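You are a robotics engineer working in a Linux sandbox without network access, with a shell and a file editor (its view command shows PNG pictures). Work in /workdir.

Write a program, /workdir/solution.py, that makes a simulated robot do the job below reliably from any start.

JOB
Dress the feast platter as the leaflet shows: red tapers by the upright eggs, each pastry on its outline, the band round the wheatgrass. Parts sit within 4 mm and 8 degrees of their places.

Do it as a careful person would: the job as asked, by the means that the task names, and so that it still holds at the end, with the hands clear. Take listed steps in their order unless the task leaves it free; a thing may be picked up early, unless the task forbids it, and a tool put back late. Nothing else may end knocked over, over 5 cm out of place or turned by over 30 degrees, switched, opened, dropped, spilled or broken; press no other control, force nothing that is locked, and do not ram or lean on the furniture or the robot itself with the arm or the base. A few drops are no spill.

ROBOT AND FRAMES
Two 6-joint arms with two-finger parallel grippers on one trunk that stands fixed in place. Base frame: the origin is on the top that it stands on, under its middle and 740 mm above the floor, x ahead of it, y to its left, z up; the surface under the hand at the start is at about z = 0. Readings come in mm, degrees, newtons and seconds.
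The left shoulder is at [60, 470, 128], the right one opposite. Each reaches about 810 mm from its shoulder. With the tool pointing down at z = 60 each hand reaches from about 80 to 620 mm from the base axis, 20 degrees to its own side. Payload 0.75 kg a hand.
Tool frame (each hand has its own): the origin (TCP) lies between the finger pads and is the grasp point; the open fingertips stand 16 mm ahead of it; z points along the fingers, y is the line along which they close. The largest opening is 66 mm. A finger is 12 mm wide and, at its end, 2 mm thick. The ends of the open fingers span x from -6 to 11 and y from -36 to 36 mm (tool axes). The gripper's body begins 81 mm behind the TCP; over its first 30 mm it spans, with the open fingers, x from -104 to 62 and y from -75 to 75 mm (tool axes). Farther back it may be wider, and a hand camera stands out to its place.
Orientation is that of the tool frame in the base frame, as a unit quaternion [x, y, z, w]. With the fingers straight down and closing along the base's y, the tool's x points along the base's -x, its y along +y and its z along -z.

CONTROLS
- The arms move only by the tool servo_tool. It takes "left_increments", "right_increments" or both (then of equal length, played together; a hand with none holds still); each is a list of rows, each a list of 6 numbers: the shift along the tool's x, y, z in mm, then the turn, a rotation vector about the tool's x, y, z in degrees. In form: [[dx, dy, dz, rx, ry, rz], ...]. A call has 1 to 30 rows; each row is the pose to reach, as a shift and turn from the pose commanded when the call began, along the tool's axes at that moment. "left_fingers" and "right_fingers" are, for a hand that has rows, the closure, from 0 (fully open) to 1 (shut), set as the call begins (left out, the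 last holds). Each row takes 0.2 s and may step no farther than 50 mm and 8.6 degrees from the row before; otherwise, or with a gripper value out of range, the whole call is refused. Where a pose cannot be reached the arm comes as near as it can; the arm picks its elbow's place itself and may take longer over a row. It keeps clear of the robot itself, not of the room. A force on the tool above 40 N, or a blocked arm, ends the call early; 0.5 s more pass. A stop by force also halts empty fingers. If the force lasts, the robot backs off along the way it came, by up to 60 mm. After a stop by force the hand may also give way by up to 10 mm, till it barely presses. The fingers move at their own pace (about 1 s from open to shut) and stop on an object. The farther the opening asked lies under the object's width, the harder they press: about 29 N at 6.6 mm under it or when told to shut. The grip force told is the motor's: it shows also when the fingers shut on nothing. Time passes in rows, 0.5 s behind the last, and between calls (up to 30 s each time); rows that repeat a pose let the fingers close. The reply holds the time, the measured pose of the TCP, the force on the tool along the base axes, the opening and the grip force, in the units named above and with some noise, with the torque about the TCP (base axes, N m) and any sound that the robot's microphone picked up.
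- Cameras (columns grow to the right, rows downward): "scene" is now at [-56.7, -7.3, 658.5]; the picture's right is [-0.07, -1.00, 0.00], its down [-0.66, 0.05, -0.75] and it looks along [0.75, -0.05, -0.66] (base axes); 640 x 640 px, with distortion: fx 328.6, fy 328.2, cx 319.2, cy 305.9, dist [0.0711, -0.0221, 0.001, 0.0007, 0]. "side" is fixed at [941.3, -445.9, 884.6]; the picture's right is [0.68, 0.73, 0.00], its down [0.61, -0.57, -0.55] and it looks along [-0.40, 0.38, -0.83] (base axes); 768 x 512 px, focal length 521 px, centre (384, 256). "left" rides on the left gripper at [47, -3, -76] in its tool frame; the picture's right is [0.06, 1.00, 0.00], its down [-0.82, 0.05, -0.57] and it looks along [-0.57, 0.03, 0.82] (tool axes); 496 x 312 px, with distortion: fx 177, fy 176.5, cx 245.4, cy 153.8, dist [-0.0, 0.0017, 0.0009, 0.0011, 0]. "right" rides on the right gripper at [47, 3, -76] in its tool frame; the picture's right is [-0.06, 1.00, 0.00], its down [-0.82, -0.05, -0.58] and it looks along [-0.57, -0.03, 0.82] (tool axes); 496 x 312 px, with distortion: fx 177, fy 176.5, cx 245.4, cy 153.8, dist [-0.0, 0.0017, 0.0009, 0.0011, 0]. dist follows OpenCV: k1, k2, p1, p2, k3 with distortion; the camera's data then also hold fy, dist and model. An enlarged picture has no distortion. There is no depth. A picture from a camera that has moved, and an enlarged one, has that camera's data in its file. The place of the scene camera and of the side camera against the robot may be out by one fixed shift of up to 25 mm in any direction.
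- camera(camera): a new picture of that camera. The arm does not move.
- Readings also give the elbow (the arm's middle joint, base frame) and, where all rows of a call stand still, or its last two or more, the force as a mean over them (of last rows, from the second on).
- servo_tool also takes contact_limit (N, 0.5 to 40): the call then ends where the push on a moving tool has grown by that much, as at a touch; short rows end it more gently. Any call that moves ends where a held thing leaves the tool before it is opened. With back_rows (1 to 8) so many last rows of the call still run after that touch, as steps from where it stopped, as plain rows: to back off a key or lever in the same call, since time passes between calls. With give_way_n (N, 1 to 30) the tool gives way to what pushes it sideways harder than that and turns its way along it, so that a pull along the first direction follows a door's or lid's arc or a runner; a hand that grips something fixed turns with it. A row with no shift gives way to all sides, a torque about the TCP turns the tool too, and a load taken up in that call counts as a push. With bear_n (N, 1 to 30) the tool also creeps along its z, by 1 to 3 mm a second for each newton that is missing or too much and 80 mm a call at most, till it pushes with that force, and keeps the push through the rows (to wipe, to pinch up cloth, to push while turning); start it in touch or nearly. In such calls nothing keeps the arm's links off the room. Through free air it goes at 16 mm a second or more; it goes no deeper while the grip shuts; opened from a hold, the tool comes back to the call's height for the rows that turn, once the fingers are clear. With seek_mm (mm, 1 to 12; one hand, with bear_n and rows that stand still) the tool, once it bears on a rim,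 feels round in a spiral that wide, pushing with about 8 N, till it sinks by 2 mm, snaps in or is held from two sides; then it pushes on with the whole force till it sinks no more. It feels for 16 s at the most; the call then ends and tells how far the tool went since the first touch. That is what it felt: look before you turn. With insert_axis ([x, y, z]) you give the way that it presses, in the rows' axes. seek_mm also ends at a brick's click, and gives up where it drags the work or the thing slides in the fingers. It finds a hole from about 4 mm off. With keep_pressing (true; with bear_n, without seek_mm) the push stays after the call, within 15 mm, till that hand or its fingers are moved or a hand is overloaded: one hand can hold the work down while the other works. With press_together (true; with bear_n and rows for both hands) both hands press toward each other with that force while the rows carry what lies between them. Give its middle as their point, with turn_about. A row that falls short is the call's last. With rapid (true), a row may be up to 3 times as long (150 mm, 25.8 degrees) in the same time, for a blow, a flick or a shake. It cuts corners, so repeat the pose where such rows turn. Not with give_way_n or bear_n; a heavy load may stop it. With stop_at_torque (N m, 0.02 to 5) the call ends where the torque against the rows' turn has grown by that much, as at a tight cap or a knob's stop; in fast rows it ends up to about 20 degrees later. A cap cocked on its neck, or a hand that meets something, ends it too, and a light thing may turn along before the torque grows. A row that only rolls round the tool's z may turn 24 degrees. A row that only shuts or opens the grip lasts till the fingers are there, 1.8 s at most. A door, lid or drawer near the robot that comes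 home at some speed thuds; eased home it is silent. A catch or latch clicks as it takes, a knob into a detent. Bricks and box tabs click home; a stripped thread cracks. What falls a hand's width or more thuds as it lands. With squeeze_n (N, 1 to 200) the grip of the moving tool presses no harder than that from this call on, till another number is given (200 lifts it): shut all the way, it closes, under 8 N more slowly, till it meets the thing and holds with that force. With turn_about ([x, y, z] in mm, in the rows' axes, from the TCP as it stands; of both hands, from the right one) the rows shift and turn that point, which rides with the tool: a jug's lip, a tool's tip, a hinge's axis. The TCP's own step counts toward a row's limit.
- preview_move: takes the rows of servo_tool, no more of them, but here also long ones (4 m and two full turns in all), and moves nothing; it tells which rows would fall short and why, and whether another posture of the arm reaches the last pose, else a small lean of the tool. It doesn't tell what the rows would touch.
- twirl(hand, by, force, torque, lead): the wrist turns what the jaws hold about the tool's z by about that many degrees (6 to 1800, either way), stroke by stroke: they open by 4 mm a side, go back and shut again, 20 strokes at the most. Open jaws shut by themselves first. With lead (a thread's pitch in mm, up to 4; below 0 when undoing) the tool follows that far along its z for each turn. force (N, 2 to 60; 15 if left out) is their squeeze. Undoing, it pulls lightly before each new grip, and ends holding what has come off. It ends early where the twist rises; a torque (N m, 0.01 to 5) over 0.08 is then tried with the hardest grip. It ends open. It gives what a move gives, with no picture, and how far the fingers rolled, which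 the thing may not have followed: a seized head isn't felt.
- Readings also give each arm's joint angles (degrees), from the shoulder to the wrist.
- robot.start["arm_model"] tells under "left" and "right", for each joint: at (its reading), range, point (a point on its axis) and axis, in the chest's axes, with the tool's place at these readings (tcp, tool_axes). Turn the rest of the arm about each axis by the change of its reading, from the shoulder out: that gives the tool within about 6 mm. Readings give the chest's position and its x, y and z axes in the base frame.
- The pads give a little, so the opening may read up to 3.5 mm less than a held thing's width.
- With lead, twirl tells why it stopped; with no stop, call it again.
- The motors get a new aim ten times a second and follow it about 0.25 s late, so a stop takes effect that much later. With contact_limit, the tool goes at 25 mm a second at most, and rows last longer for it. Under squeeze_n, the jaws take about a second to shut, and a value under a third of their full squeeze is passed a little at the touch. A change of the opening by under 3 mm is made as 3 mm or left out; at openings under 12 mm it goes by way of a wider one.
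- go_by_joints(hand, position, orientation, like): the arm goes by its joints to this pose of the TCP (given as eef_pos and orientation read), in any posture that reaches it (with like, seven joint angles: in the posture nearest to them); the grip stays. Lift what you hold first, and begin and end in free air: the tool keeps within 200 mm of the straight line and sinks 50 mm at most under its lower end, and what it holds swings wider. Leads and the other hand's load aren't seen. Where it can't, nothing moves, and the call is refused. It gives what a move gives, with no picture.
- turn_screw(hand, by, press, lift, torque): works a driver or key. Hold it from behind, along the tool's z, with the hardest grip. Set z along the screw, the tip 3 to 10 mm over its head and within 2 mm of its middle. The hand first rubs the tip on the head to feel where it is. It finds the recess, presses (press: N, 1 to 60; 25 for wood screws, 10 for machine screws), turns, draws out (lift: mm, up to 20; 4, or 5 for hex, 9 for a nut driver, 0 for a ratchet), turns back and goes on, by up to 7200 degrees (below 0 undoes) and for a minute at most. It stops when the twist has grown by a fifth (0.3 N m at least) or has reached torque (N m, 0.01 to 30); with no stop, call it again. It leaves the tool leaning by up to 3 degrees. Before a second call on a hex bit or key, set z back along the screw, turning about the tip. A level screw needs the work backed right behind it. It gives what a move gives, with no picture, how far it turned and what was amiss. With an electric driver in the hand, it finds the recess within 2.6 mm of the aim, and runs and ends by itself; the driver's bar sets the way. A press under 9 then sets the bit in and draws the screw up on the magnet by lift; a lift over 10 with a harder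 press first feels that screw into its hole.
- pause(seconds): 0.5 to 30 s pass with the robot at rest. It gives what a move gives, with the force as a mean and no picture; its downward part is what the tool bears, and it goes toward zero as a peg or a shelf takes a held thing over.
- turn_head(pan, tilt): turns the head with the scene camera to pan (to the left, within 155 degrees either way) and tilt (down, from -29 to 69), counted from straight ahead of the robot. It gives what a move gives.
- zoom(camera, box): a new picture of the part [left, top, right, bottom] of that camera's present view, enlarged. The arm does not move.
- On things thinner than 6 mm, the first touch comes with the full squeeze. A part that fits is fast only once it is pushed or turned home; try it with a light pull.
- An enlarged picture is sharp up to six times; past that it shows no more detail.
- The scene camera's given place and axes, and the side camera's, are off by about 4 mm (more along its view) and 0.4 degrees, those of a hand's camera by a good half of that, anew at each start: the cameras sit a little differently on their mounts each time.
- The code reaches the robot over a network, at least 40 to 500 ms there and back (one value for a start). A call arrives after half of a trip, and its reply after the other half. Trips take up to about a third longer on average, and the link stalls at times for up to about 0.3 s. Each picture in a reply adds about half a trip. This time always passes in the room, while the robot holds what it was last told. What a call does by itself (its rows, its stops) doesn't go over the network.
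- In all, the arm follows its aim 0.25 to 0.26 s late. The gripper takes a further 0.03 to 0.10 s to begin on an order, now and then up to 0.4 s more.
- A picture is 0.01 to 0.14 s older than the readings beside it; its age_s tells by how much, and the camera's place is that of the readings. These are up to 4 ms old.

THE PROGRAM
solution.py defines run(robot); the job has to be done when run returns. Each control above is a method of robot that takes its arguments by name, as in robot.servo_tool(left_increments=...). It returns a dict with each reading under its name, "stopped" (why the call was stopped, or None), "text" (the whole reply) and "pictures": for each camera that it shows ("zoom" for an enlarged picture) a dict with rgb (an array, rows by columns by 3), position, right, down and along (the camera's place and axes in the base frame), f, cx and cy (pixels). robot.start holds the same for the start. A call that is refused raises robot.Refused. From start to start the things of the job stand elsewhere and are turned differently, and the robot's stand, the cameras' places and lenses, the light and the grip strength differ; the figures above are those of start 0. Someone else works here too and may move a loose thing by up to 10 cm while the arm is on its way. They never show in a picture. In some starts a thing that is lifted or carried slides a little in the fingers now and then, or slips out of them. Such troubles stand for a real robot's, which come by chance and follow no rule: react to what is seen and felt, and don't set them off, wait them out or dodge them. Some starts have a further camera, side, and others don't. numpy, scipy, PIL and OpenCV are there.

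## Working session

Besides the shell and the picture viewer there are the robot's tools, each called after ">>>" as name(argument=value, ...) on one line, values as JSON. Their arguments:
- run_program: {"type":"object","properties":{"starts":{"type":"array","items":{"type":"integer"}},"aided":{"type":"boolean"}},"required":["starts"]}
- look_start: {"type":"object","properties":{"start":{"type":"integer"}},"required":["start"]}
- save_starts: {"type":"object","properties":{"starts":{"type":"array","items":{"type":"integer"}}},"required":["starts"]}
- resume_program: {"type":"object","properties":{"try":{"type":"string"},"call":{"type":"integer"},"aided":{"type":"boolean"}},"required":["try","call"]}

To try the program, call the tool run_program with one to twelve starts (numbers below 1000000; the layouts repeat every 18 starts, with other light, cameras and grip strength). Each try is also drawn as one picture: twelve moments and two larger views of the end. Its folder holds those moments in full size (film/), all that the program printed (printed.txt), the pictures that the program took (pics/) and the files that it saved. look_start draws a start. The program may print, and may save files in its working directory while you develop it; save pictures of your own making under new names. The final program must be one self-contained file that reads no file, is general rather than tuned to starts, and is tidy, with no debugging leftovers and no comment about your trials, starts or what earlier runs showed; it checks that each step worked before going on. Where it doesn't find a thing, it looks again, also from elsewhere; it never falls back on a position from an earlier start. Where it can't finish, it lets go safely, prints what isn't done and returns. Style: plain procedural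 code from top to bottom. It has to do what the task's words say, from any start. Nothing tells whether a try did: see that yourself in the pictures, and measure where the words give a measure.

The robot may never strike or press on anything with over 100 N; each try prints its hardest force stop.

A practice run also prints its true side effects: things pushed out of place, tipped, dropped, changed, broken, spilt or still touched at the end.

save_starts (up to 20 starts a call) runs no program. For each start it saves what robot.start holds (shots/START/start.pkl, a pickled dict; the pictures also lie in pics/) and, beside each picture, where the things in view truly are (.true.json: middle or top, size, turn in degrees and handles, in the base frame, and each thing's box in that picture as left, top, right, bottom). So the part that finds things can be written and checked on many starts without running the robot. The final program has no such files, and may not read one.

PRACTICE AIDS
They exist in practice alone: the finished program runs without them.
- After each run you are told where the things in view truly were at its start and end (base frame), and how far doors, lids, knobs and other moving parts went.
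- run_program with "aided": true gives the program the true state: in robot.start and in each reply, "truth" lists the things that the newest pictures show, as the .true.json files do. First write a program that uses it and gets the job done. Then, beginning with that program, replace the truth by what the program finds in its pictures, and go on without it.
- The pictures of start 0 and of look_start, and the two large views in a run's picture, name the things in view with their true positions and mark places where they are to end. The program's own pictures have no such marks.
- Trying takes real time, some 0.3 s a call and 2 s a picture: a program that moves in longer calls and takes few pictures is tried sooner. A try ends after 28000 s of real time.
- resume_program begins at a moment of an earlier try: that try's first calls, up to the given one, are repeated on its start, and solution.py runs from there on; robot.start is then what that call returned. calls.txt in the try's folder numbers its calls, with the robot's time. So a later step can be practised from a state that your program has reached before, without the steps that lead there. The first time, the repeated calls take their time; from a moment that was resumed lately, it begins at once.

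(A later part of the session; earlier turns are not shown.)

>>> run_program(starts=[2012,2013,2014,2015,2016,2017,2018,2019,2020,2021,2022,2023])

```text
start 2012: the program ran to its end; ended at 1822 s after 1017 calls; force stops 0; side effects: none; picture: runs/038_start2012/film.png
truly, at the start (base frame, mm): copper feast platter middle [520.0, -40.0, 13.0], turned 90.0 degrees; wheatgrass pot middle [678.0, -274.0, 49.0], turned -79.0 degrees; red band middle [515.0, -264.0, 19.0], turned -161.0 degrees; red taper middle [385.0, -435.0, 55.0], turned 90.0 degrees; red taper middle [385.0, -285.0, 55.0], turned 90.0 degrees; red taper middle [438.0, -360.0, 55.0], turned 90.0 degrees; yellow taper middle [385.0, -360.0, 55.0], turned 90.0 degrees; yellow taper middle [438.0, -435.0, 55.0], turned 90.0 degrees; yellow taper middle [438.0, -285.0, 55.0], turned 90.0 degrees; feast egg middle [600.0, -438.0, 39.0], turned 90.0 degrees; feast egg middle [600.0, -360.0, 39.0], turned 90.0 degrees; feast egg middle [600.0, -282.0, 39.0], turned 90.0 degrees; saffron pakhlava middle [400.0, 205.0, 24.0], turned 180.0 degrees; saffron pakhlava middle [400.0, 280.0, 24.0], turned 180.0 degrees; saffron pakhlava middle [400.0, 355.0, 24.0], turned 180.0 degrees; saffron pakhlava middle [497.0, 205.0, 24.0], turned 180.0 degrees
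truly, at the end (base frame, mm): copper feast platter middle [523.0, -43.0, 13.0], turned 92.0 degrees; wheatgrass pot middle [523.0, -43.0, 54.0], turned -21.0 degrees; red band middle [523.0, -42.0, 50.0], turned 122.0 degrees; red taper middle [553.0, 14.0, 50.0], turned 114.0 degrees; red taper middle [459.0, -46.0, 50.0], turned -11.0 degrees; red taper middle [557.0, -97.0, 50.0], turned -5.0 degrees; yellow taper middle [587.0, -41.0, 50.0], turned 145.0 degrees; yellow taper middle [489.0, 11.0, 50.0], turned -170.0 degrees; yellow taper middle [493.0, -100.0, 50.0], turned 15.0 degrees; feast egg middle [589.0, -146.0, 32.0], turned 32.0 degrees; feast egg middle [401.0, -48.0, 34.0], turned 76.0 degrees; feast egg middle [580.0, 65.0, 32.0], turned -88.0 degrees; saffron pakhlava middle [627.0, 22.0, 19.0], turned -147.0 degrees; saffron pakhlava middle [632.0, -99.0, 19.0], turned 152.0 degrees; saffron pakhlava middle [413.0, 13.0, 19.0], turned -27.0 degrees; saffron pakhlava middle [517.0, 79.0, 19.0], turned 92.0 degrees
Trouble: a move was stopped: stopped in row 4 (left hand): the held thing left the tool; the commanded pose is now the measured one
Trouble: a move was stopped: stopped in row 3 (left hand): the held thing left the tool; the commanded pose is now the measured one
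Trouble: the left hand did not get to its place
The platter is dressed.

start 2013: the program ran to its end; ended at 1836 s after 1057 calls; force stops 0; side effects: none; picture: runs/038_start2013/film.png
truly, at the start (base frame, mm): copper feast platter middle [504.0, -37.0, 13.0], turned 91.0 degrees; wheatgrass pot middle [512.0, -385.0, 59.0], turned 118.0 degrees; red band middle [497.0, -266.0, 19.0], turned 115.0 degrees; red taper middle [385.0, -435.0, 55.0], turned 90.0 degrees; red taper middle [385.0, -285.0, 55.0], turned 90.0 degrees; red taper middle [438.0, -360.0, 55.0], turned 90.0 degrees; yellow taper middle [385.0, -360.0, 55.0], turned 90.0 degrees; yellow taper middle [438.0, -435.0, 55.0], turned 90.0 degrees; yellow taper middle [438.0, -285.0, 55.0], turned 90.0 degrees; feast egg middle [689.0, -391.0, 27.0], turned -164.0 degrees; feast egg middle [600.0, -360.0, 39.0], turned 90.0 degrees; feast egg middle [666.0, -299.0, 27.0], turned 68.0 degrees; saffron pakhlava middle [517.0, 192.0, 24.0], turned -167.0 degrees; saffron pakhlava middle [400.0, 280.0, 24.0], turned 180.0 degrees; saffron pakhlava middle [400.0, 355.0, 24.0], turned 180.0 degrees; saffron pakhlava middle [694.0, 188.0, 14.0], turned 78.0 degrees
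truly, at the end (base frame, mm): copper feast platter middle [506.0, -40.0, 13.0], turned 94.0 degrees; wheatgrass pot middle [506.0, -40.0, 54.0], turned 94.0 degrees; red band middle [506.0, -39.0, 50.0], turned 22.0 degrees; red taper middle [534.0, 18.0, 50.0], turned -157.0 degrees; red taper middle [442.0, -44.0, 50.0], turned -79.0 degrees; red taper middle [542.0, -93.0, 50.0], turned 17.0 degrees; yellow taper middle [570.0, -35.0, 50.0], turned 99.0 degrees; yellow taper middle [470.0, 14.0, 50.0], turned 29.0 degrees; yellow taper middle [478.0, -97.0, 50.0], turned 81.0 degrees; feast egg middle [574.0, -141.0, 34.0], turned 44.0 degrees; feast egg middle [560.0, 70.0, 32.0], turned 4.0 degrees; feast egg middle [384.0, -48.0, 32.0], turned 64.0 degrees; saffron pakhlava middle [405.0, -110.0, 19.0], turned 34.0 degrees; saffron pakhlava middle [498.0, 83.0, 19.0], turned 94.0 degrees; saffron pakhlava middle [607.0, 29.0, 19.0], turned -146.0 degrees; saffron pakhlava middle [397.0, 14.0, 19.0], turned -25.0 degrees
Trouble: a hand did not get to the platter's rim
The platter is dressed.

start 2014: the program ran to its end; ended at 1560 s after 932 calls; force stops 0; side effects: none; picture: runs/038_start2014/film.png
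truly, at the start (base frame, mm): copper feast platter middle [520.0, -40.0, 13.0], turned 90.0 degrees; wheatgrass pot middle [546.0, -441.0, 59.0], turned -76.0 degrees; red band middle [492.0, -338.0, 19.0], turned -171.0 degrees; red taper middle [385.0, -435.0, 55.0], turned 90.0 degrees; red taper middle [385.0, -285.0, 55.0], turned 90.0 degrees; red taper middle [438.0, -360.0, 55.0], turned 90.0 degrees; yellow taper middle [385.0, -360.0, 55.0], turned 90.0 degrees; yellow taper middle [438.0, -435.0, 55.0], turned 90.0 degrees; yellow taper middle [438.0, -285.0, 55.0], turned 90.0 degrees; feast egg middle [686.0, -393.0, 27.0], turned 169.0 degrees; feast egg middle [600.0, -360.0, 39.0], turned 90.0 degrees; feast egg middle [683.0, -311.0, 27.0], turned 101.0 degrees; saffron pakhlava middle [400.0, 205.0, 24.0], turned 180.0 degrees; saffron pakhlava middle [400.0, 280.0, 24.0], turned 180.0 degrees; saffron pakhlava middle [400.0, 355.0, 24.0], turned 180.0 degrees; saffron pakhlava middle [694.0, 282.0, 14.0], turned -93.0 degrees
truly, at the end (base frame, mm): copper feast platter middle [523.0, -44.0, 13.0], turned 93.0 degrees; wheatgrass pot middle [523.0, -44.0, 54.0], turned -129.0 degrees; red band middle [522.0, -43.0, 50.0], turned 135.0 degrees; red taper middle [552.0, 13.0, 50.0], turned -166.0 degrees; red taper middle [459.0, -47.0, 50.0], turned -117.0 degrees; red taper middle [557.0, -98.0, 50.0], turned 34.0 degrees; yellow taper middle [587.0, -41.0, 50.0], turned 97.0 degrees; yellow taper middle [488.0, 10.0, 50.0], turned 21.0 degrees; yellow taper middle [493.0, -101.0, 50.0], turned 31.0 degrees; feast egg middle [589.0, -147.0, 32.0], turned -87.0 degrees; feast egg middle [401.0, -50.0, 32.0], turned 93.0 degrees; feast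 egg middle [579.0, 64.0, 34.0], turned 50.0 degrees; saffron pakhlava middle [420.0, -111.0, 19.0], turned -147.0 degrees; saffron pakhlava middle [530.0, -166.0, 19.0], turned 94.0 degrees; saffron pakhlava middle [517.0, 79.0, 19.0], turned 93.0 degrees; saffron pakhlava middle [413.0, 12.0, 19.0], turned 153.0 degrees
The platter is dressed.

start 2015: the program ran to its end; ended at 1644 s after 939 calls; force stops 0; side effects: none; picture: runs/038_start2015/film.png
truly, at the start (base frame, mm): copper feast platter middle [525.0, -43.0, 13.0], turned 93.0 degrees; wheatgrass pot middle [515.0, -415.0, 59.0], turned 90.0 degrees; red band middle [515.0, -305.0, 19.0], turned 90.0 degrees; red taper middle [385.0, -435.0, 55.0], turned 90.0 degrees; red taper middle [385.0, -285.0, 55.0], turned 90.0 degrees; red taper middle [438.0, -360.0, 55.0], turned 90.0 degrees; yellow taper middle [385.0, -360.0, 55.0], turned 90.0 degrees; yellow taper middle [438.0, -435.0, 55.0], turned 90.0 degrees; yellow taper middle [438.0, -285.0, 55.0], turned 90.0 degrees; feast egg middle [697.0, -434.0, 27.0], turned 110.0 degrees; feast egg middle [680.0, -356.0, 27.0], turned -62.0 degrees; feast egg middle [667.0, -268.0, 27.0], turned -16.0 degrees; saffron pakhlava middle [417.0, 192.0, 24.0], turned -96.0 degrees; saffron pakhlava middle [400.0, 280.0, 24.0], turned 180.0 degrees; saffron pakhlava middle [581.0, 364.0, 24.0], turned 153.0 degrees; saffron pakhlava middle [497.0, 205.0, 24.0], turned 180.0 degrees
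truly, at the end (base frame, mm): copper feast platter middle [528.0, -41.0, 13.0], turned 91.0 degrees; wheatgrass pot middle [528.0, -41.0, 54.0], turned 40.0 degrees; red band middle [527.0, -41.0, 50.0], turned 26.0 degrees; red taper middle [560.0, 15.0, 50.0], turned 114.0 degrees; red taper middle [464.0, -42.0, 50.0], turned -27.0 degrees; red taper middle [562.0, -96.0, 50.0], turned -15.0 degrees; yellow taper middle [593.0, -40.0, 50.0], turned 137.0 degrees; yellow taper middle [496.0, 14.0, 50.0], turned 139.0 degrees; yellow taper middle [497.0, -97.0, 50.0], turned 19.0 degrees; feast egg middle [406.0, -43.0, 32.0], turned 91.0 degrees; feast egg middle [591.0, -146.0, 34.0], turned 45.0 degrees; feast egg middle [588.0, 65.0, 32.0], turned -59.0 degrees; saffron pakhlava middle [423.0, -103.0, 19.0], turned 31.0 degrees; saffron pakhlava middle [636.0, -102.0, 19.0], turned -29.0 degrees; saffron pakhlava middle [632.0, 22.0, 19.0], turned 31.0 degrees; saffron pakhlava middle [527.0, 82.0, 19.0], turned 90.0 degrees
Trouble: the egg is not as it seemed
The platter is dressed.

start 2016: the program ran to its end; ended at 2026 s after 1136 calls; force stops 0; side effects: none; picture: runs/038_start2016/film.png
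truly, at the start (base frame, mm): copper feast platter middle [522.0, -47.0, 13.0], turned 89.0 degrees; wheatgrass pot middle [493.0, -388.0, 59.0], turned -92.0 degrees; red band middle [529.0, -301.0, 19.0], turned 31.0 degrees; red taper middle [385.0, -435.0, 55.0], turned 90.0 degrees; red taper middle [385.0, -285.0, 55.0], turned 90.0 degrees; red taper middle [438.0, -360.0, 55.0], turned 90.0 degrees; yellow taper middle [385.0, -360.0, 55.0], turned 90.0 degrees; yellow taper middle [438.0, -435.0, 55.0], turned 90.0 degrees; yellow taper middle [438.0, -285.0, 55.0], turned 90.0 degrees; feast egg middle [664.0, -440.0, 27.0], turned 16.0 degrees; feast egg middle [697.0, -354.0, 19.0], turned -104.0 degrees; feast egg middle [665.0, -264.0, 27.0], turned -50.0 degrees; saffron pakhlava middle [393.0, 205.0, 24.0], turned -179.0 degrees; saffron pakhlava middle [392.0, 280.0, 24.0], turned -179.0 degrees; saffron pakhlava middle [390.0, 355.0, 24.0], turned -179.0 degrees; saffron pakhlava middle [490.0, 207.0, 24.0], turned -179.0 degrees
truly, at the end (base frame, mm): copper feast platter middle [525.0, -49.0, 13.0], turned 93.0 degrees; wheatgrass pot middle [525.0, -49.0, 54.0], turned -141.0 degrees; red band middle [525.0, -49.0, 50.0], turned -27.0 degrees; red taper middle [554.0, 8.0, 50.0], turned -172.0 degrees; red taper middle [461.0, -52.0, 50.0], turned -71.0 degrees; red taper middle [560.0, -103.0, 50.0], turned 28.0 degrees; yellow taper middle [589.0, -46.0, 50.0], turned 120.0 degrees; yellow taper middle [490.0, 5.0, 50.0], turned 30.0 degrees; yellow taper middle [495.0, -106.0, 50.0], turned 30.0 degrees; feast egg middle [591.0, -151.0, 32.0], turned 123.0 degrees; feast egg middle [580.0, 60.0, 32.0], turned -87.0 degrees; feast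 egg middle [403.0, -55.0, 32.0], turned -57.0 degrees; saffron pakhlava middle [416.0, 5.0, 19.0], turned -26.0 degrees; saffron pakhlava middle [627.0, 17.0, 19.0], turned -147.0 degrees; saffron pakhlava middle [635.0, -104.0, 19.0], turned -28.0 degrees; saffron pakhlava middle [422.0, -117.0, 19.0], turned -148.0 degrees
Trouble: the pakhlava slipped out
Trouble: the pakhlava is not as it seemed
Trouble: the shekerbura slipped out
Trouble: the shekerbura slipped out
The platter is dressed.

start 2017: the program ran to its end; ended at 1599 s after 948 calls; force stops 0; side effects: none; picture: runs/038_start2017/film.png
truly, at the start (base frame, mm): copper feast platter middle [520.0, -40.0, 13.0], turned 90.0 degrees; wheatgrass pot middle [507.0, -395.0, 59.0], turned -149.0 degrees; red band middle [515.0, -305.0, 19.0], turned 90.0 degrees; red taper middle [385.0, -435.0, 55.0], turned 90.0 degrees; red taper middle [385.0, -285.0, 55.0], turned 90.0 degrees; red taper middle [438.0, -360.0, 55.0], turned 90.0 degrees; yellow taper middle [385.0, -360.0, 55.0], turned 90.0 degrees; yellow taper middle [438.0, -435.0, 55.0], turned 90.0 degrees; yellow taper middle [438.0, -285.0, 55.0], turned 90.0 degrees; feast egg middle [634.0, -404.0, 37.0], turned -102.0 degrees; feast egg middle [692.0, -333.0, 27.0], turned -103.0 degrees; feast egg middle [669.0, -252.0, 27.0], turned 141.0 degrees; saffron pakhlava middle [386.0, 201.0, 24.0], turned 179.0 degrees; saffron pakhlava middle [387.0, 276.0, 24.0], turned 179.0 degrees; saffron pakhlava middle [388.0, 351.0, 24.0], turned 179.0 degrees; saffron pakhlava middle [483.0, 200.0, 24.0], turned 179.0 degrees
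truly, at the end (base frame, mm): copper feast platter middle [522.0, -42.0, 13.0], turned 92.0 degrees; wheatgrass pot middle [522.0, -42.0, 54.0], turned 168.0 degrees; red band middle [523.0, -42.0, 50.0], turned -69.0 degrees; red taper middle [552.0, 15.0, 50.0], turned -173.0 degrees; red taper middle [458.0, -44.0, 50.0], turned -68.0 degrees; red taper middle [556.0, -96.0, 50.0], turned 34.0 degrees; yellow taper middle [586.0, -40.0, 50.0], turned 102.0 degrees; yellow taper middle [488.0, 13.0, 50.0], turned -91.0 degrees; yellow taper middle [492.0, -99.0, 50.0], turned -108.0 degrees; feast egg middle [587.0, -145.0, 34.0], turned 19.0 degrees; feast egg middle [579.0, 66.0, 32.0], turned -148.0 degrees; feast egg middle [400.0, -46.0, 32.0], turned 122.0 degrees; saffron pakhlava middle [632.0, -100.0, 19.0], turned -28.0 degrees; saffron pakhlava middle [517.0, 81.0, 19.0], turned 92.0 degrees; saffron pakhlava middle [413.0, 15.0, 19.0], turned 153.0 degrees; saffron pakhlava middle [418.0, -107.0, 19.0], turned -148.0 degrees
Trouble: the fingers missed the band
The platter is dressed.

start 2018: the program ran to its end; ended at 1646 s after 881 calls; force stops 0; side effects: none; picture: runs/038_start2018/film.png
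truly, at the start (base frame, mm): copper feast platter middle [520.0, -40.0, 13.0], turned 90.0 degrees; wheatgrass pot middle [693.0, -345.0, 49.0], turned -51.0 degrees; red band middle [522.0, -264.0, 19.0], turned -67.0 degrees; red taper middle [385.0, -435.0, 55.0], turned 90.0 degrees; red taper middle [385.0, -285.0, 55.0], turned 90.0 degrees; red taper middle [438.0, -360.0, 55.0], turned 90.0 degrees; yellow taper middle [385.0, -360.0, 55.0], turned 90.0 degrees; yellow taper middle [438.0, -435.0, 55.0], turned 90.0 degrees; yellow taper middle [438.0, -285.0, 55.0], turned 90.0 degrees; feast egg middle [600.0, -438.0, 39.0], turned 90.0 degrees; feast egg middle [600.0, -360.0, 39.0], turned 90.0 degrees; feast egg middle [709.0, -260.0, 19.0], turned 87.0 degrees; saffron pakhlava middle [400.0, 205.0, 24.0], turned 180.0 degrees; saffron pakhlava middle [400.0, 280.0, 24.0], turned 180.0 degrees; saffron pakhlava middle [400.0, 355.0, 24.0], turned 180.0 degrees; saffron pakhlava middle [523.0, 175.0, 24.0], turned -90.0 degrees
truly, at the end (base frame, mm): copper feast platter middle [523.0, -39.0, 13.0], turned 87.0 degrees; wheatgrass pot middle [523.0, -39.0, 54.0], turned 33.0 degrees; red band middle [522.0, -38.0, 50.0], turned -127.0 degrees; red taper middle [558.0, 15.0, 50.0], turned 123.0 degrees; red taper middle [459.0, -35.0, 50.0], turned -72.0 degrees; red taper middle [552.0, -96.0, 50.0], turned 5.0 degrees; yellow taper middle [587.0, -42.0, 50.0], turned -156.0 degrees; yellow taper middle [494.0, 19.0, 50.0], turned -136.0 degrees; yellow taper middle [487.0, -92.0, 50.0], turned 18.0 degrees; feast egg middle [401.0, -32.0, 34.0], turned 101.0 degrees; feast egg middle [590.0, 63.0, 32.0], turned -3.0 degrees; feast egg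 middle [578.0, -147.0, 34.0], turned -52.0 degrees; saffron pakhlava middle [420.0, 28.0, 19.0], turned -32.0 degrees; saffron pakhlava middle [517.0, -161.0, 19.0], turned 87.0 degrees; saffron pakhlava middle [625.0, -106.0, 19.0], turned -33.0 degrees; saffron pakhlava middle [528.0, 85.0, 19.0], turned -93.0 degrees
The platter is dressed.

start 2019: the program ran to its end; ended at 2111 s after 1181 calls; force stops 0; side effects: none; picture: runs/038_start2019/film.png
truly, at the start (base frame, mm): copper feast platter middle [522.0, -41.0, 13.0], turned 90.0 degrees; wheatgrass pot middle [545.0, -390.0, 59.0], turned 134.0 degrees; red band middle [536.0, -304.0, 19.0], turned 90.0 degrees; red taper middle [405.0, -433.0, 55.0], turned 90.0 degrees; red taper middle [406.0, -283.0, 55.0], turned 90.0 degrees; red taper middle [458.0, -358.0, 55.0], turned 90.0 degrees; yellow taper middle [405.0, -358.0, 55.0], turned 90.0 degrees; yellow taper middle [458.0, -433.0, 55.0], turned 90.0 degrees; yellow taper middle [459.0, -283.0, 55.0], turned 90.0 degrees; feast egg middle [686.0, -414.0, 27.0], turned -1.0 degrees; feast egg middle [620.0, -360.0, 39.0], turned 90.0 degrees; feast egg middle [621.0, -282.0, 39.0], turned 90.0 degrees; saffron pakhlava middle [406.0, 176.0, 24.0], turned -29.0 degrees; saffron pakhlava middle [386.0, 283.0, 24.0], turned 178.0 degrees; saffron pakhlava middle [389.0, 358.0, 24.0], turned 178.0 degrees; saffron pakhlava middle [502.0, 185.0, 24.0], turned 92.0 degrees
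truly, at the end (base frame, mm): copper feast platter middle [525.0, -45.0, 13.0], turned 93.0 degrees; wheatgrass pot middle [525.0, -45.0, 54.0], turned 67.0 degrees; red band middle [525.0, -45.0, 50.0], turned 141.0 degrees; red taper middle [555.0, 12.0, 50.0], turned 152.0 degrees; red taper middle [461.0, -48.0, 50.0], turned -71.0 degrees; red taper middle [560.0, -99.0, 50.0], turned 5.0 degrees; yellow taper middle [590.0, -42.0, 50.0], turned 110.0 degrees; yellow taper middle [491.0, 10.0, 50.0], turned -33.0 degrees; yellow taper middle [496.0, -102.0, 50.0], turned 23.0 degrees; feast egg middle [591.0, -148.0, 34.0], turned 106.0 degrees; feast egg middle [582.0, 63.0, 32.0], turned 2.0 degrees; feast egg middle [404.0, -50.0, 34.0], turned 23.0 degrees; saffron pakhlava middle [532.0, -168.0, 19.0], turned 93.0 degrees; saffron pakhlava middle [519.0, 78.0, 19.0], turned 93.0 degrees; saffron pakhlava middle [417.0, 12.0, 19.0], turned 153.0 degrees; saffron pakhlava middle [422.0, -111.0, 19.0], turned -147.0 degrees
Trouble: the pot slipped out
Trouble: the pot is not as it seemed
Trouble: no way was found to move the pot
Trouble: no way was found to move the pot
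Trouble: no way was found to move the pot
Trouble: the pot is not as it seemed
Trouble: the shekerbura slipped out
The platter is dressed.

start 2020: the program ran to its end; ended at 1896 s after 1016 calls; force stops 0; side effects: none; picture: runs/038_start2020/film.png
truly, at the start (base frame, mm): copper feast platter middle [520.0, -40.0, 13.0], turned 90.0 degrees; wheatgrass pot middle [523.0, -438.0, 59.0], turned -168.0 degrees; red band middle [523.0, -267.0, 19.0], turned -53.0 degrees; red taper middle [385.0, -435.0, 55.0], turned 90.0 degrees; red taper middle [385.0, -285.0, 55.0], turned 90.0 degrees; red taper middle [438.0, -360.0, 55.0], turned 90.0 degrees; yellow taper middle [385.0, -360.0, 55.0], turned 90.0 degrees; yellow taper middle [438.0, -435.0, 55.0], turned 90.0 degrees; yellow taper middle [438.0, -285.0, 55.0], turned 90.0 degrees; feast egg middle [683.0, -382.0, 27.0], turned -21.0 degrees; feast egg middle [556.0, -354.0, 37.0], turned -93.0 degrees; feast egg middle [674.0, -296.0, 27.0], turned 137.0 degrees; saffron pakhlava middle [386.0, 262.0, 24.0], turned 29.0 degrees; saffron pakhlava middle [694.0, 187.0, 14.0], turned -155.0 degrees; saffron pakhlava middle [400.0, 355.0, 24.0], turned 180.0 degrees; saffron pakhlava middle [497.0, 205.0, 24.0], turned 180.0 degrees
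truly, at the end (base frame, mm): copper feast platter middle [521.0, -42.0, 13.0], turned 93.0 degrees; wheatgrass pot middle [521.0, -42.0, 54.0], turned -178.0 degrees; red band middle [520.0, -42.0, 50.0], turned -112.0 degrees; red taper middle [550.0, 15.0, 50.0], turned 131.0 degrees; red taper middle [457.0, -46.0, 50.0], turned -1.0 degrees; red taper middle [557.0, -96.0, 50.0], turned 13.0 degrees; yellow taper middle [585.0, -38.0, 50.0], turned 146.0 degrees; yellow taper middle [486.0, 11.0, 50.0], turned -102.0 degrees; yellow taper middle [492.0, -100.0, 50.0], turned 29.0 degrees; feast egg middle [399.0, -50.0, 34.0], turned -8.0 degrees; feast egg middle [576.0, 67.0, 32.0], turned 93.0 degrees; feast egg middle [589.0, -144.0, 32.0], turned -27.0 degrees; saffron pakhlava middle [632.0, -97.0, 19.0], turned -27.0 degrees; saffron pakhlava middle [410.0, 12.0, 19.0], turned 154.0 degrees; saffron pakhlava middle [419.0, -111.0, 19.0], turned -148.0 degrees; saffron pakhlava middle [514.0, 79.0, 19.0], turned 92.0 degrees
Trouble: the egg is not as it seemed
The platter is dressed.

start 2021: the program ran to its end; ended at 1885 s after 1041 calls; force stops 0; side effects: none; picture: runs/038_start2021/film.png
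truly, at the start (base frame, mm): copper feast platter middle [501.0, -34.0, 13.0], turned 90.0 degrees; wheatgrass pot middle [500.0, -441.0, 59.0], turned 25.0 degrees; red band middle [530.0, -309.0, 19.0], turned -33.0 degrees; red taper middle [385.0, -435.0, 55.0], turned 90.0 degrees; red taper middle [385.0, -285.0, 55.0], turned 90.0 degrees; red taper middle [438.0, -360.0, 55.0], turned 90.0 degrees; yellow taper middle [385.0, -360.0, 55.0], turned 90.0 degrees; yellow taper middle [438.0, -435.0, 55.0], turned 90.0 degrees; yellow taper middle [438.0, -285.0, 55.0], turned 90.0 degrees; feast egg middle [600.0, -438.0, 39.0], turned 90.0 degrees; feast egg middle [712.0, -367.0, 19.0], turned 95.0 degrees; feast egg middle [642.0, -259.0, 37.0], turned 127.0 degrees; saffron pakhlava middle [400.0, 205.0, 24.0], turned 180.0 degrees; saffron pakhlava middle [400.0, 280.0, 24.0], turned 180.0 degrees; saffron pakhlava middle [491.0, 356.0, 24.0], turned -104.0 degrees; saffron pakhlava middle [494.0, 180.0, 24.0], turned -163.0 degrees
truly, at the end (base frame, mm): copper feast platter middle [504.0, -36.0, 13.0], turned 92.0 degrees; wheatgrass pot middle [504.0, -36.0, 54.0], turned -18.0 degrees; red band middle [503.0, -37.0, 50.0], turned -116.0 degrees; red taper middle [533.0, 21.0, 50.0], turned -104.0 degrees; red taper middle [440.0, -38.0, 50.0], turned -72.0 degrees; red taper middle [538.0, -90.0, 50.0], turned 31.0 degrees; yellow taper middle [568.0, -33.0, 50.0], turned 89.0 degrees; yellow taper middle [470.0, 18.0, 50.0], turned 28.0 degrees; yellow taper middle [474.0, -93.0, 50.0], turned 71.0 degrees; feast egg middle [560.0, 72.0, 32.0], turned 2.0 degrees; feast egg middle [569.0, -139.0, 32.0], turned -58.0 degrees; feast egg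 middle [382.0, -41.0, 34.0], turned 115.0 degrees; saffron pakhlava middle [612.0, -94.0, 19.0], turned -28.0 degrees; saffron pakhlava middle [608.0, 29.0, 19.0], turned -147.0 degrees; saffron pakhlava middle [499.0, 88.0, 19.0], turned -88.0 degrees; saffron pakhlava middle [399.0, -103.0, 19.0], turned 32.0 degrees
Trouble: the fingers missed the band
Trouble: a move was stopped: stopped in row 4 (left hand): the held thing left the tool; the commanded pose is now the measured one
Trouble: the shekerbura is not in the hand
The platter is dressed.

start 2022: the program ran to its end; ended at 1731 s after 967 calls; force stops 0; side effects: none; picture: runs/038_start2022/film.png
truly, at the start (base frame, mm): copper feast platter middle [520.0, -40.0, 13.0], turned 90.0 degrees; wheatgrass pot middle [505.0, -374.0, 59.0], turned -168.0 degrees; red band middle [528.0, -272.0, 19.0], turned 20.0 degrees; red taper middle [385.0, -435.0, 55.0], turned 90.0 degrees; red taper middle [385.0, -285.0, 55.0], turned 90.0 degrees; red taper middle [438.0, -360.0, 55.0], turned 90.0 degrees; yellow taper middle [385.0, -360.0, 55.0], turned 90.0 degrees; yellow taper middle [438.0, -435.0, 55.0], turned 90.0 degrees; yellow taper middle [438.0, -285.0, 55.0], turned 90.0 degrees; feast egg middle [696.0, -427.0, 27.0], turned 162.0 degrees; feast egg middle [600.0, -360.0, 39.0], turned 90.0 degrees; feast egg middle [693.0, -326.0, 27.0], turned 56.0 degrees; saffron pakhlava middle [406.0, 174.0, 24.0], turned -29.0 degrees; saffron pakhlava middle [400.0, 280.0, 24.0], turned 180.0 degrees; saffron pakhlava middle [400.0, 355.0, 24.0], turned 180.0 degrees; saffron pakhlava middle [556.0, 178.0, 24.0], turned -151.0 degrees
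truly, at the end (base frame, mm): copper feast platter middle [521.0, -42.0, 13.0], turned 93.0 degrees; wheatgrass pot middle [521.0, -42.0, 54.0], turned 152.0 degrees; red band middle [520.0, -42.0, 50.0], turned -57.0 degrees; red taper middle [549.0, 15.0, 50.0], turned -171.0 degrees; red taper middle [457.0, -46.0, 50.0], turned -65.0 degrees; red taper middle [556.0, -96.0, 50.0], turned 34.0 degrees; yellow taper middle [584.0, -39.0, 50.0], turned 102.0 degrees; yellow taper middle [485.0, 11.0, 50.0], turned -91.0 degrees; yellow taper middle [492.0, -99.0, 50.0], turned 25.0 degrees; feast egg middle [587.0, -144.0, 32.0], turned -87.0 degrees; feast egg middle [399.0, -49.0, 34.0], turned 85.0 degrees; feast egg middle [575.0, 67.0, 34.0], turned 16.0 degrees; saffron pakhlava middle [411.0, 13.0, 19.0], turned 154.0 degrees; saffron pakhlava middle [512.0, 80.0, 19.0], turned 92.0 degrees; saffron pakhlava middle [528.0, -165.0, 19.0], turned 94.0 degrees; saffron pakhlava middle [418.0, -111.0, 19.0], turned 33.0 degrees
Trouble: the pakhlava is not as it seemed
Trouble: a move was stopped: stopped in row 3 (left hand): the held thing left the tool; the commanded pose is now the measured one
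Trouble: the shekerbura slipped out
The platter is dressed.

start 2023: the program ran to its end; ended at 1669 s after 853 calls; force stops 0; side effects: none; picture: runs/038_start2023/film.png
truly, at the start (base frame, mm): copper feast platter middle [475.0, 15.0, 13.0], turned 93.0 degrees; wheatgrass pot middle [465.0, -365.0, 59.0], turned 90.0 degrees; red band middle [451.0, -227.0, 19.0], turned -61.0 degrees; red taper middle [335.0, -385.0, 55.0], turned 90.0 degrees; red taper middle [335.0, -235.0, 55.0], turned 90.0 degrees; red taper middle [388.0, -310.0, 55.0], turned 90.0 degrees; yellow taper middle [335.0, -310.0, 55.0], turned 90.0 degrees; yellow taper middle [388.0, -385.0, 55.0], turned 90.0 degrees; yellow taper middle [388.0, -235.0, 55.0], turned 90.0 degrees; feast egg middle [636.0, -354.0, 27.0], turned -178.0 degrees; feast egg middle [550.0, -310.0, 40.0], turned 90.0 degrees; feast egg middle [645.0, -211.0, 19.0], turned 53.0 degrees; saffron pakhlava middle [341.0, 243.0, 24.0], turned -7.0 degrees; saffron pakhlava middle [405.0, 323.0, 24.0], turned 162.0 degrees; saffron pakhlava middle [367.0, 413.0, 24.0], turned -70.0 degrees; saffron pakhlava middle [447.0, 255.0, 24.0], turned 180.0 degrees
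truly, at the end (base frame, mm): copper feast platter middle [473.0, 13.0, 13.0], turned 95.0 degrees; wheatgrass pot middle [473.0, 13.0, 54.0], turned 37.0 degrees; red band middle [473.0, 13.0, 50.0], turned -135.0 degrees; red taper middle [500.0, 71.0, 50.0], turned 120.0 degrees; red taper middle [409.0, 8.0, 50.0], turned -64.0 degrees; red taper middle [510.0, -39.0, 50.0], turned 1.0 degrees; yellow taper middle [537.0, 19.0, 50.0], turned 136.0 degrees; yellow taper middle [436.0, 66.0, 50.0], turned -118.0 degrees; yellow taper middle [446.0, -45.0, 50.0], turned 15.0 degrees; feast egg middle [543.0, -87.0, 32.0], turned -55.0 degrees; feast egg middle [525.0, 124.0, 34.0], turned -41.0 degrees; feast egg middle [352.0, 3.0, 32.0], turned -115.0 degrees; saffron pakhlava middle [584.0, -38.0, 19.0], turned -26.0 degrees; saffron pakhlava middle [373.0, -57.0, 19.0], turned -146.0 degrees; saffron pakhlava middle [484.0, -109.0, 19.0], turned 95.0 degrees; saffron pakhlava middle [463.0, 136.0, 19.0], turned 94.0 degrees
The platter is dressed.
```

```bash
cd /workdir; cat dev/endpics.py; cat dev/evalrun.py; ls runs/038_start2012 runs/038_start2012/film; python3 dev/endpics.py /tmp/e3.png runs/038_start201[2-7]; python3 dev/endpics.py /tmp/e4.png runs/038_start201[89] runs/038_start202[0-3]
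```

```text
# endpics.py OUT RUNDIRS : last scene picture of the whole platter of each try
import sys,glob,json,numpy as np,cv2
def last(d):
    for f in sorted(glob.glob(d+'/pics/*_zoom.json'),key=lambda f:-int(f.split('/')[-1].split('_')[0])):
        j=json.load(open(f))
        if j['position'][2]<600 or j['position'][0]>100: continue
        im=cv2.imread(f[:-4]+'png'); h,w=im.shape[:2]
        R=np.array([j['right'],j['down'],j['along']]).T; ray=R@[(w/2-j['cx'])/j['f'],(h/2-j['cy'])/j['f'],1]
        p=np.array(j['position'])+ray*(25-j['position'][2])/ray[2]
        red=cv2.inRange(cv2.cvtColor(im,cv2.COLOR_BGR2HSV),(0,130,60),(14,255,255))>0
        ys,xs=np.nonzero(red)
        if abs(p[1])<80 and 1300<j['f'] and abs(xs.mean()-w/2)<25: return f,j,im
if __name__=='__main__':
    ims=[]
    for d in sys.argv[2:]:
        f,j,im=last(d); print(f,j['f']); im=im[70:590].copy(); cv2.putText(im,d[-4:],(5,25),0,.9,(0,0,0),2); ims.append(im)
    cv2.imwrite(sys.argv[1],np.vstack([np.hstack(ims[k:k+3]) for k in range(0,len(ims),3)]))
# evalrun.py RUN... : true placement errors from the last truth seen (aided runs)
import sys,pickle,glob,numpy as np
def ev(d):
    recs=sorted(glob.glob(d+'/rec*_find_platter.pkl'))
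    T=pickle.load(open(recs[-1],'rb'))['truth']
    if not T: return 'no truth'
    P=[t for t in T if 'platter' in t['name']][0]; c=np.array(P['centre'][:2]); out=[]
    for t in T:
        if t is P: continue
        n=t['name']; v=np.array(t['centre'][:2])-c; r=np.hypot(*v); a=np.degrees(np.arctan2(v[1],v[0]))-P['yaw']
        if r>165: out.append('%s OFF'%n); continue
        R,ph,per={'wheatgrass pot':(0,0,360),'red band':(0,0,360),'red taper':(65,30,60),'yellow taper':(65,30,60),'feast egg':(122,30,60),'saffron pakhlava':(122,0,60)}.get(n,(122,30,60))
        da=(a-ph+per/2)%per-per/2; e=np.hypot(r-R,R*np.radians(da))
        s='%s %.1f/t%d'%(n.split()[-1][:3],e,t['tilt'])
        if 'pakh' in n: s+='/y%.0f'%((t['yaw']-(a+P['yaw']-da)+90)%180-90)
        out.append(s)
    return ' '.join(out)
for d in sys.argv[1:]: print(d[-8:],ev(d))
runs/038_start2012:
calls.txt
film
film.png
pics
printed.txt
solution.py

runs/038_start2012/film:
00_0s.png
01_59s.png
02_102s.png
03_176s.png
04_286s.png
05_441s.png
06_603s.png
07_833s.png
08_1026s.png
09_1270s.png
10_1484s.png
11_1822s.png
runs/038_start2012/pics/1081_zoom.json 1491.4
runs/038_start2013/pics/1122_zoom.json 1462.2
runs/038_start2014/pics/994_zoom.json 1502.7
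runs/038_start2015/pics/1002_zoom.json 1481.0
runs/038_start2016/pics/1202_zoom.json 1514.6
runs/038_start2017/pics/1011_zoom.json 1502.9
runs/038_start2018/pics/944_zoom.json 1455.3
runs/038_start2019/pics/1246_zoom.json 1462.8
runs/038_start2020/pics/1081_zoom.json 1494.2
runs/038_start2021/pics/1106_zoom.json 1458.7
runs/038_start2022/pics/1030_zoom.json 1518.3
runs/038_start2023/pics/914_zoom.json 1432.2
```

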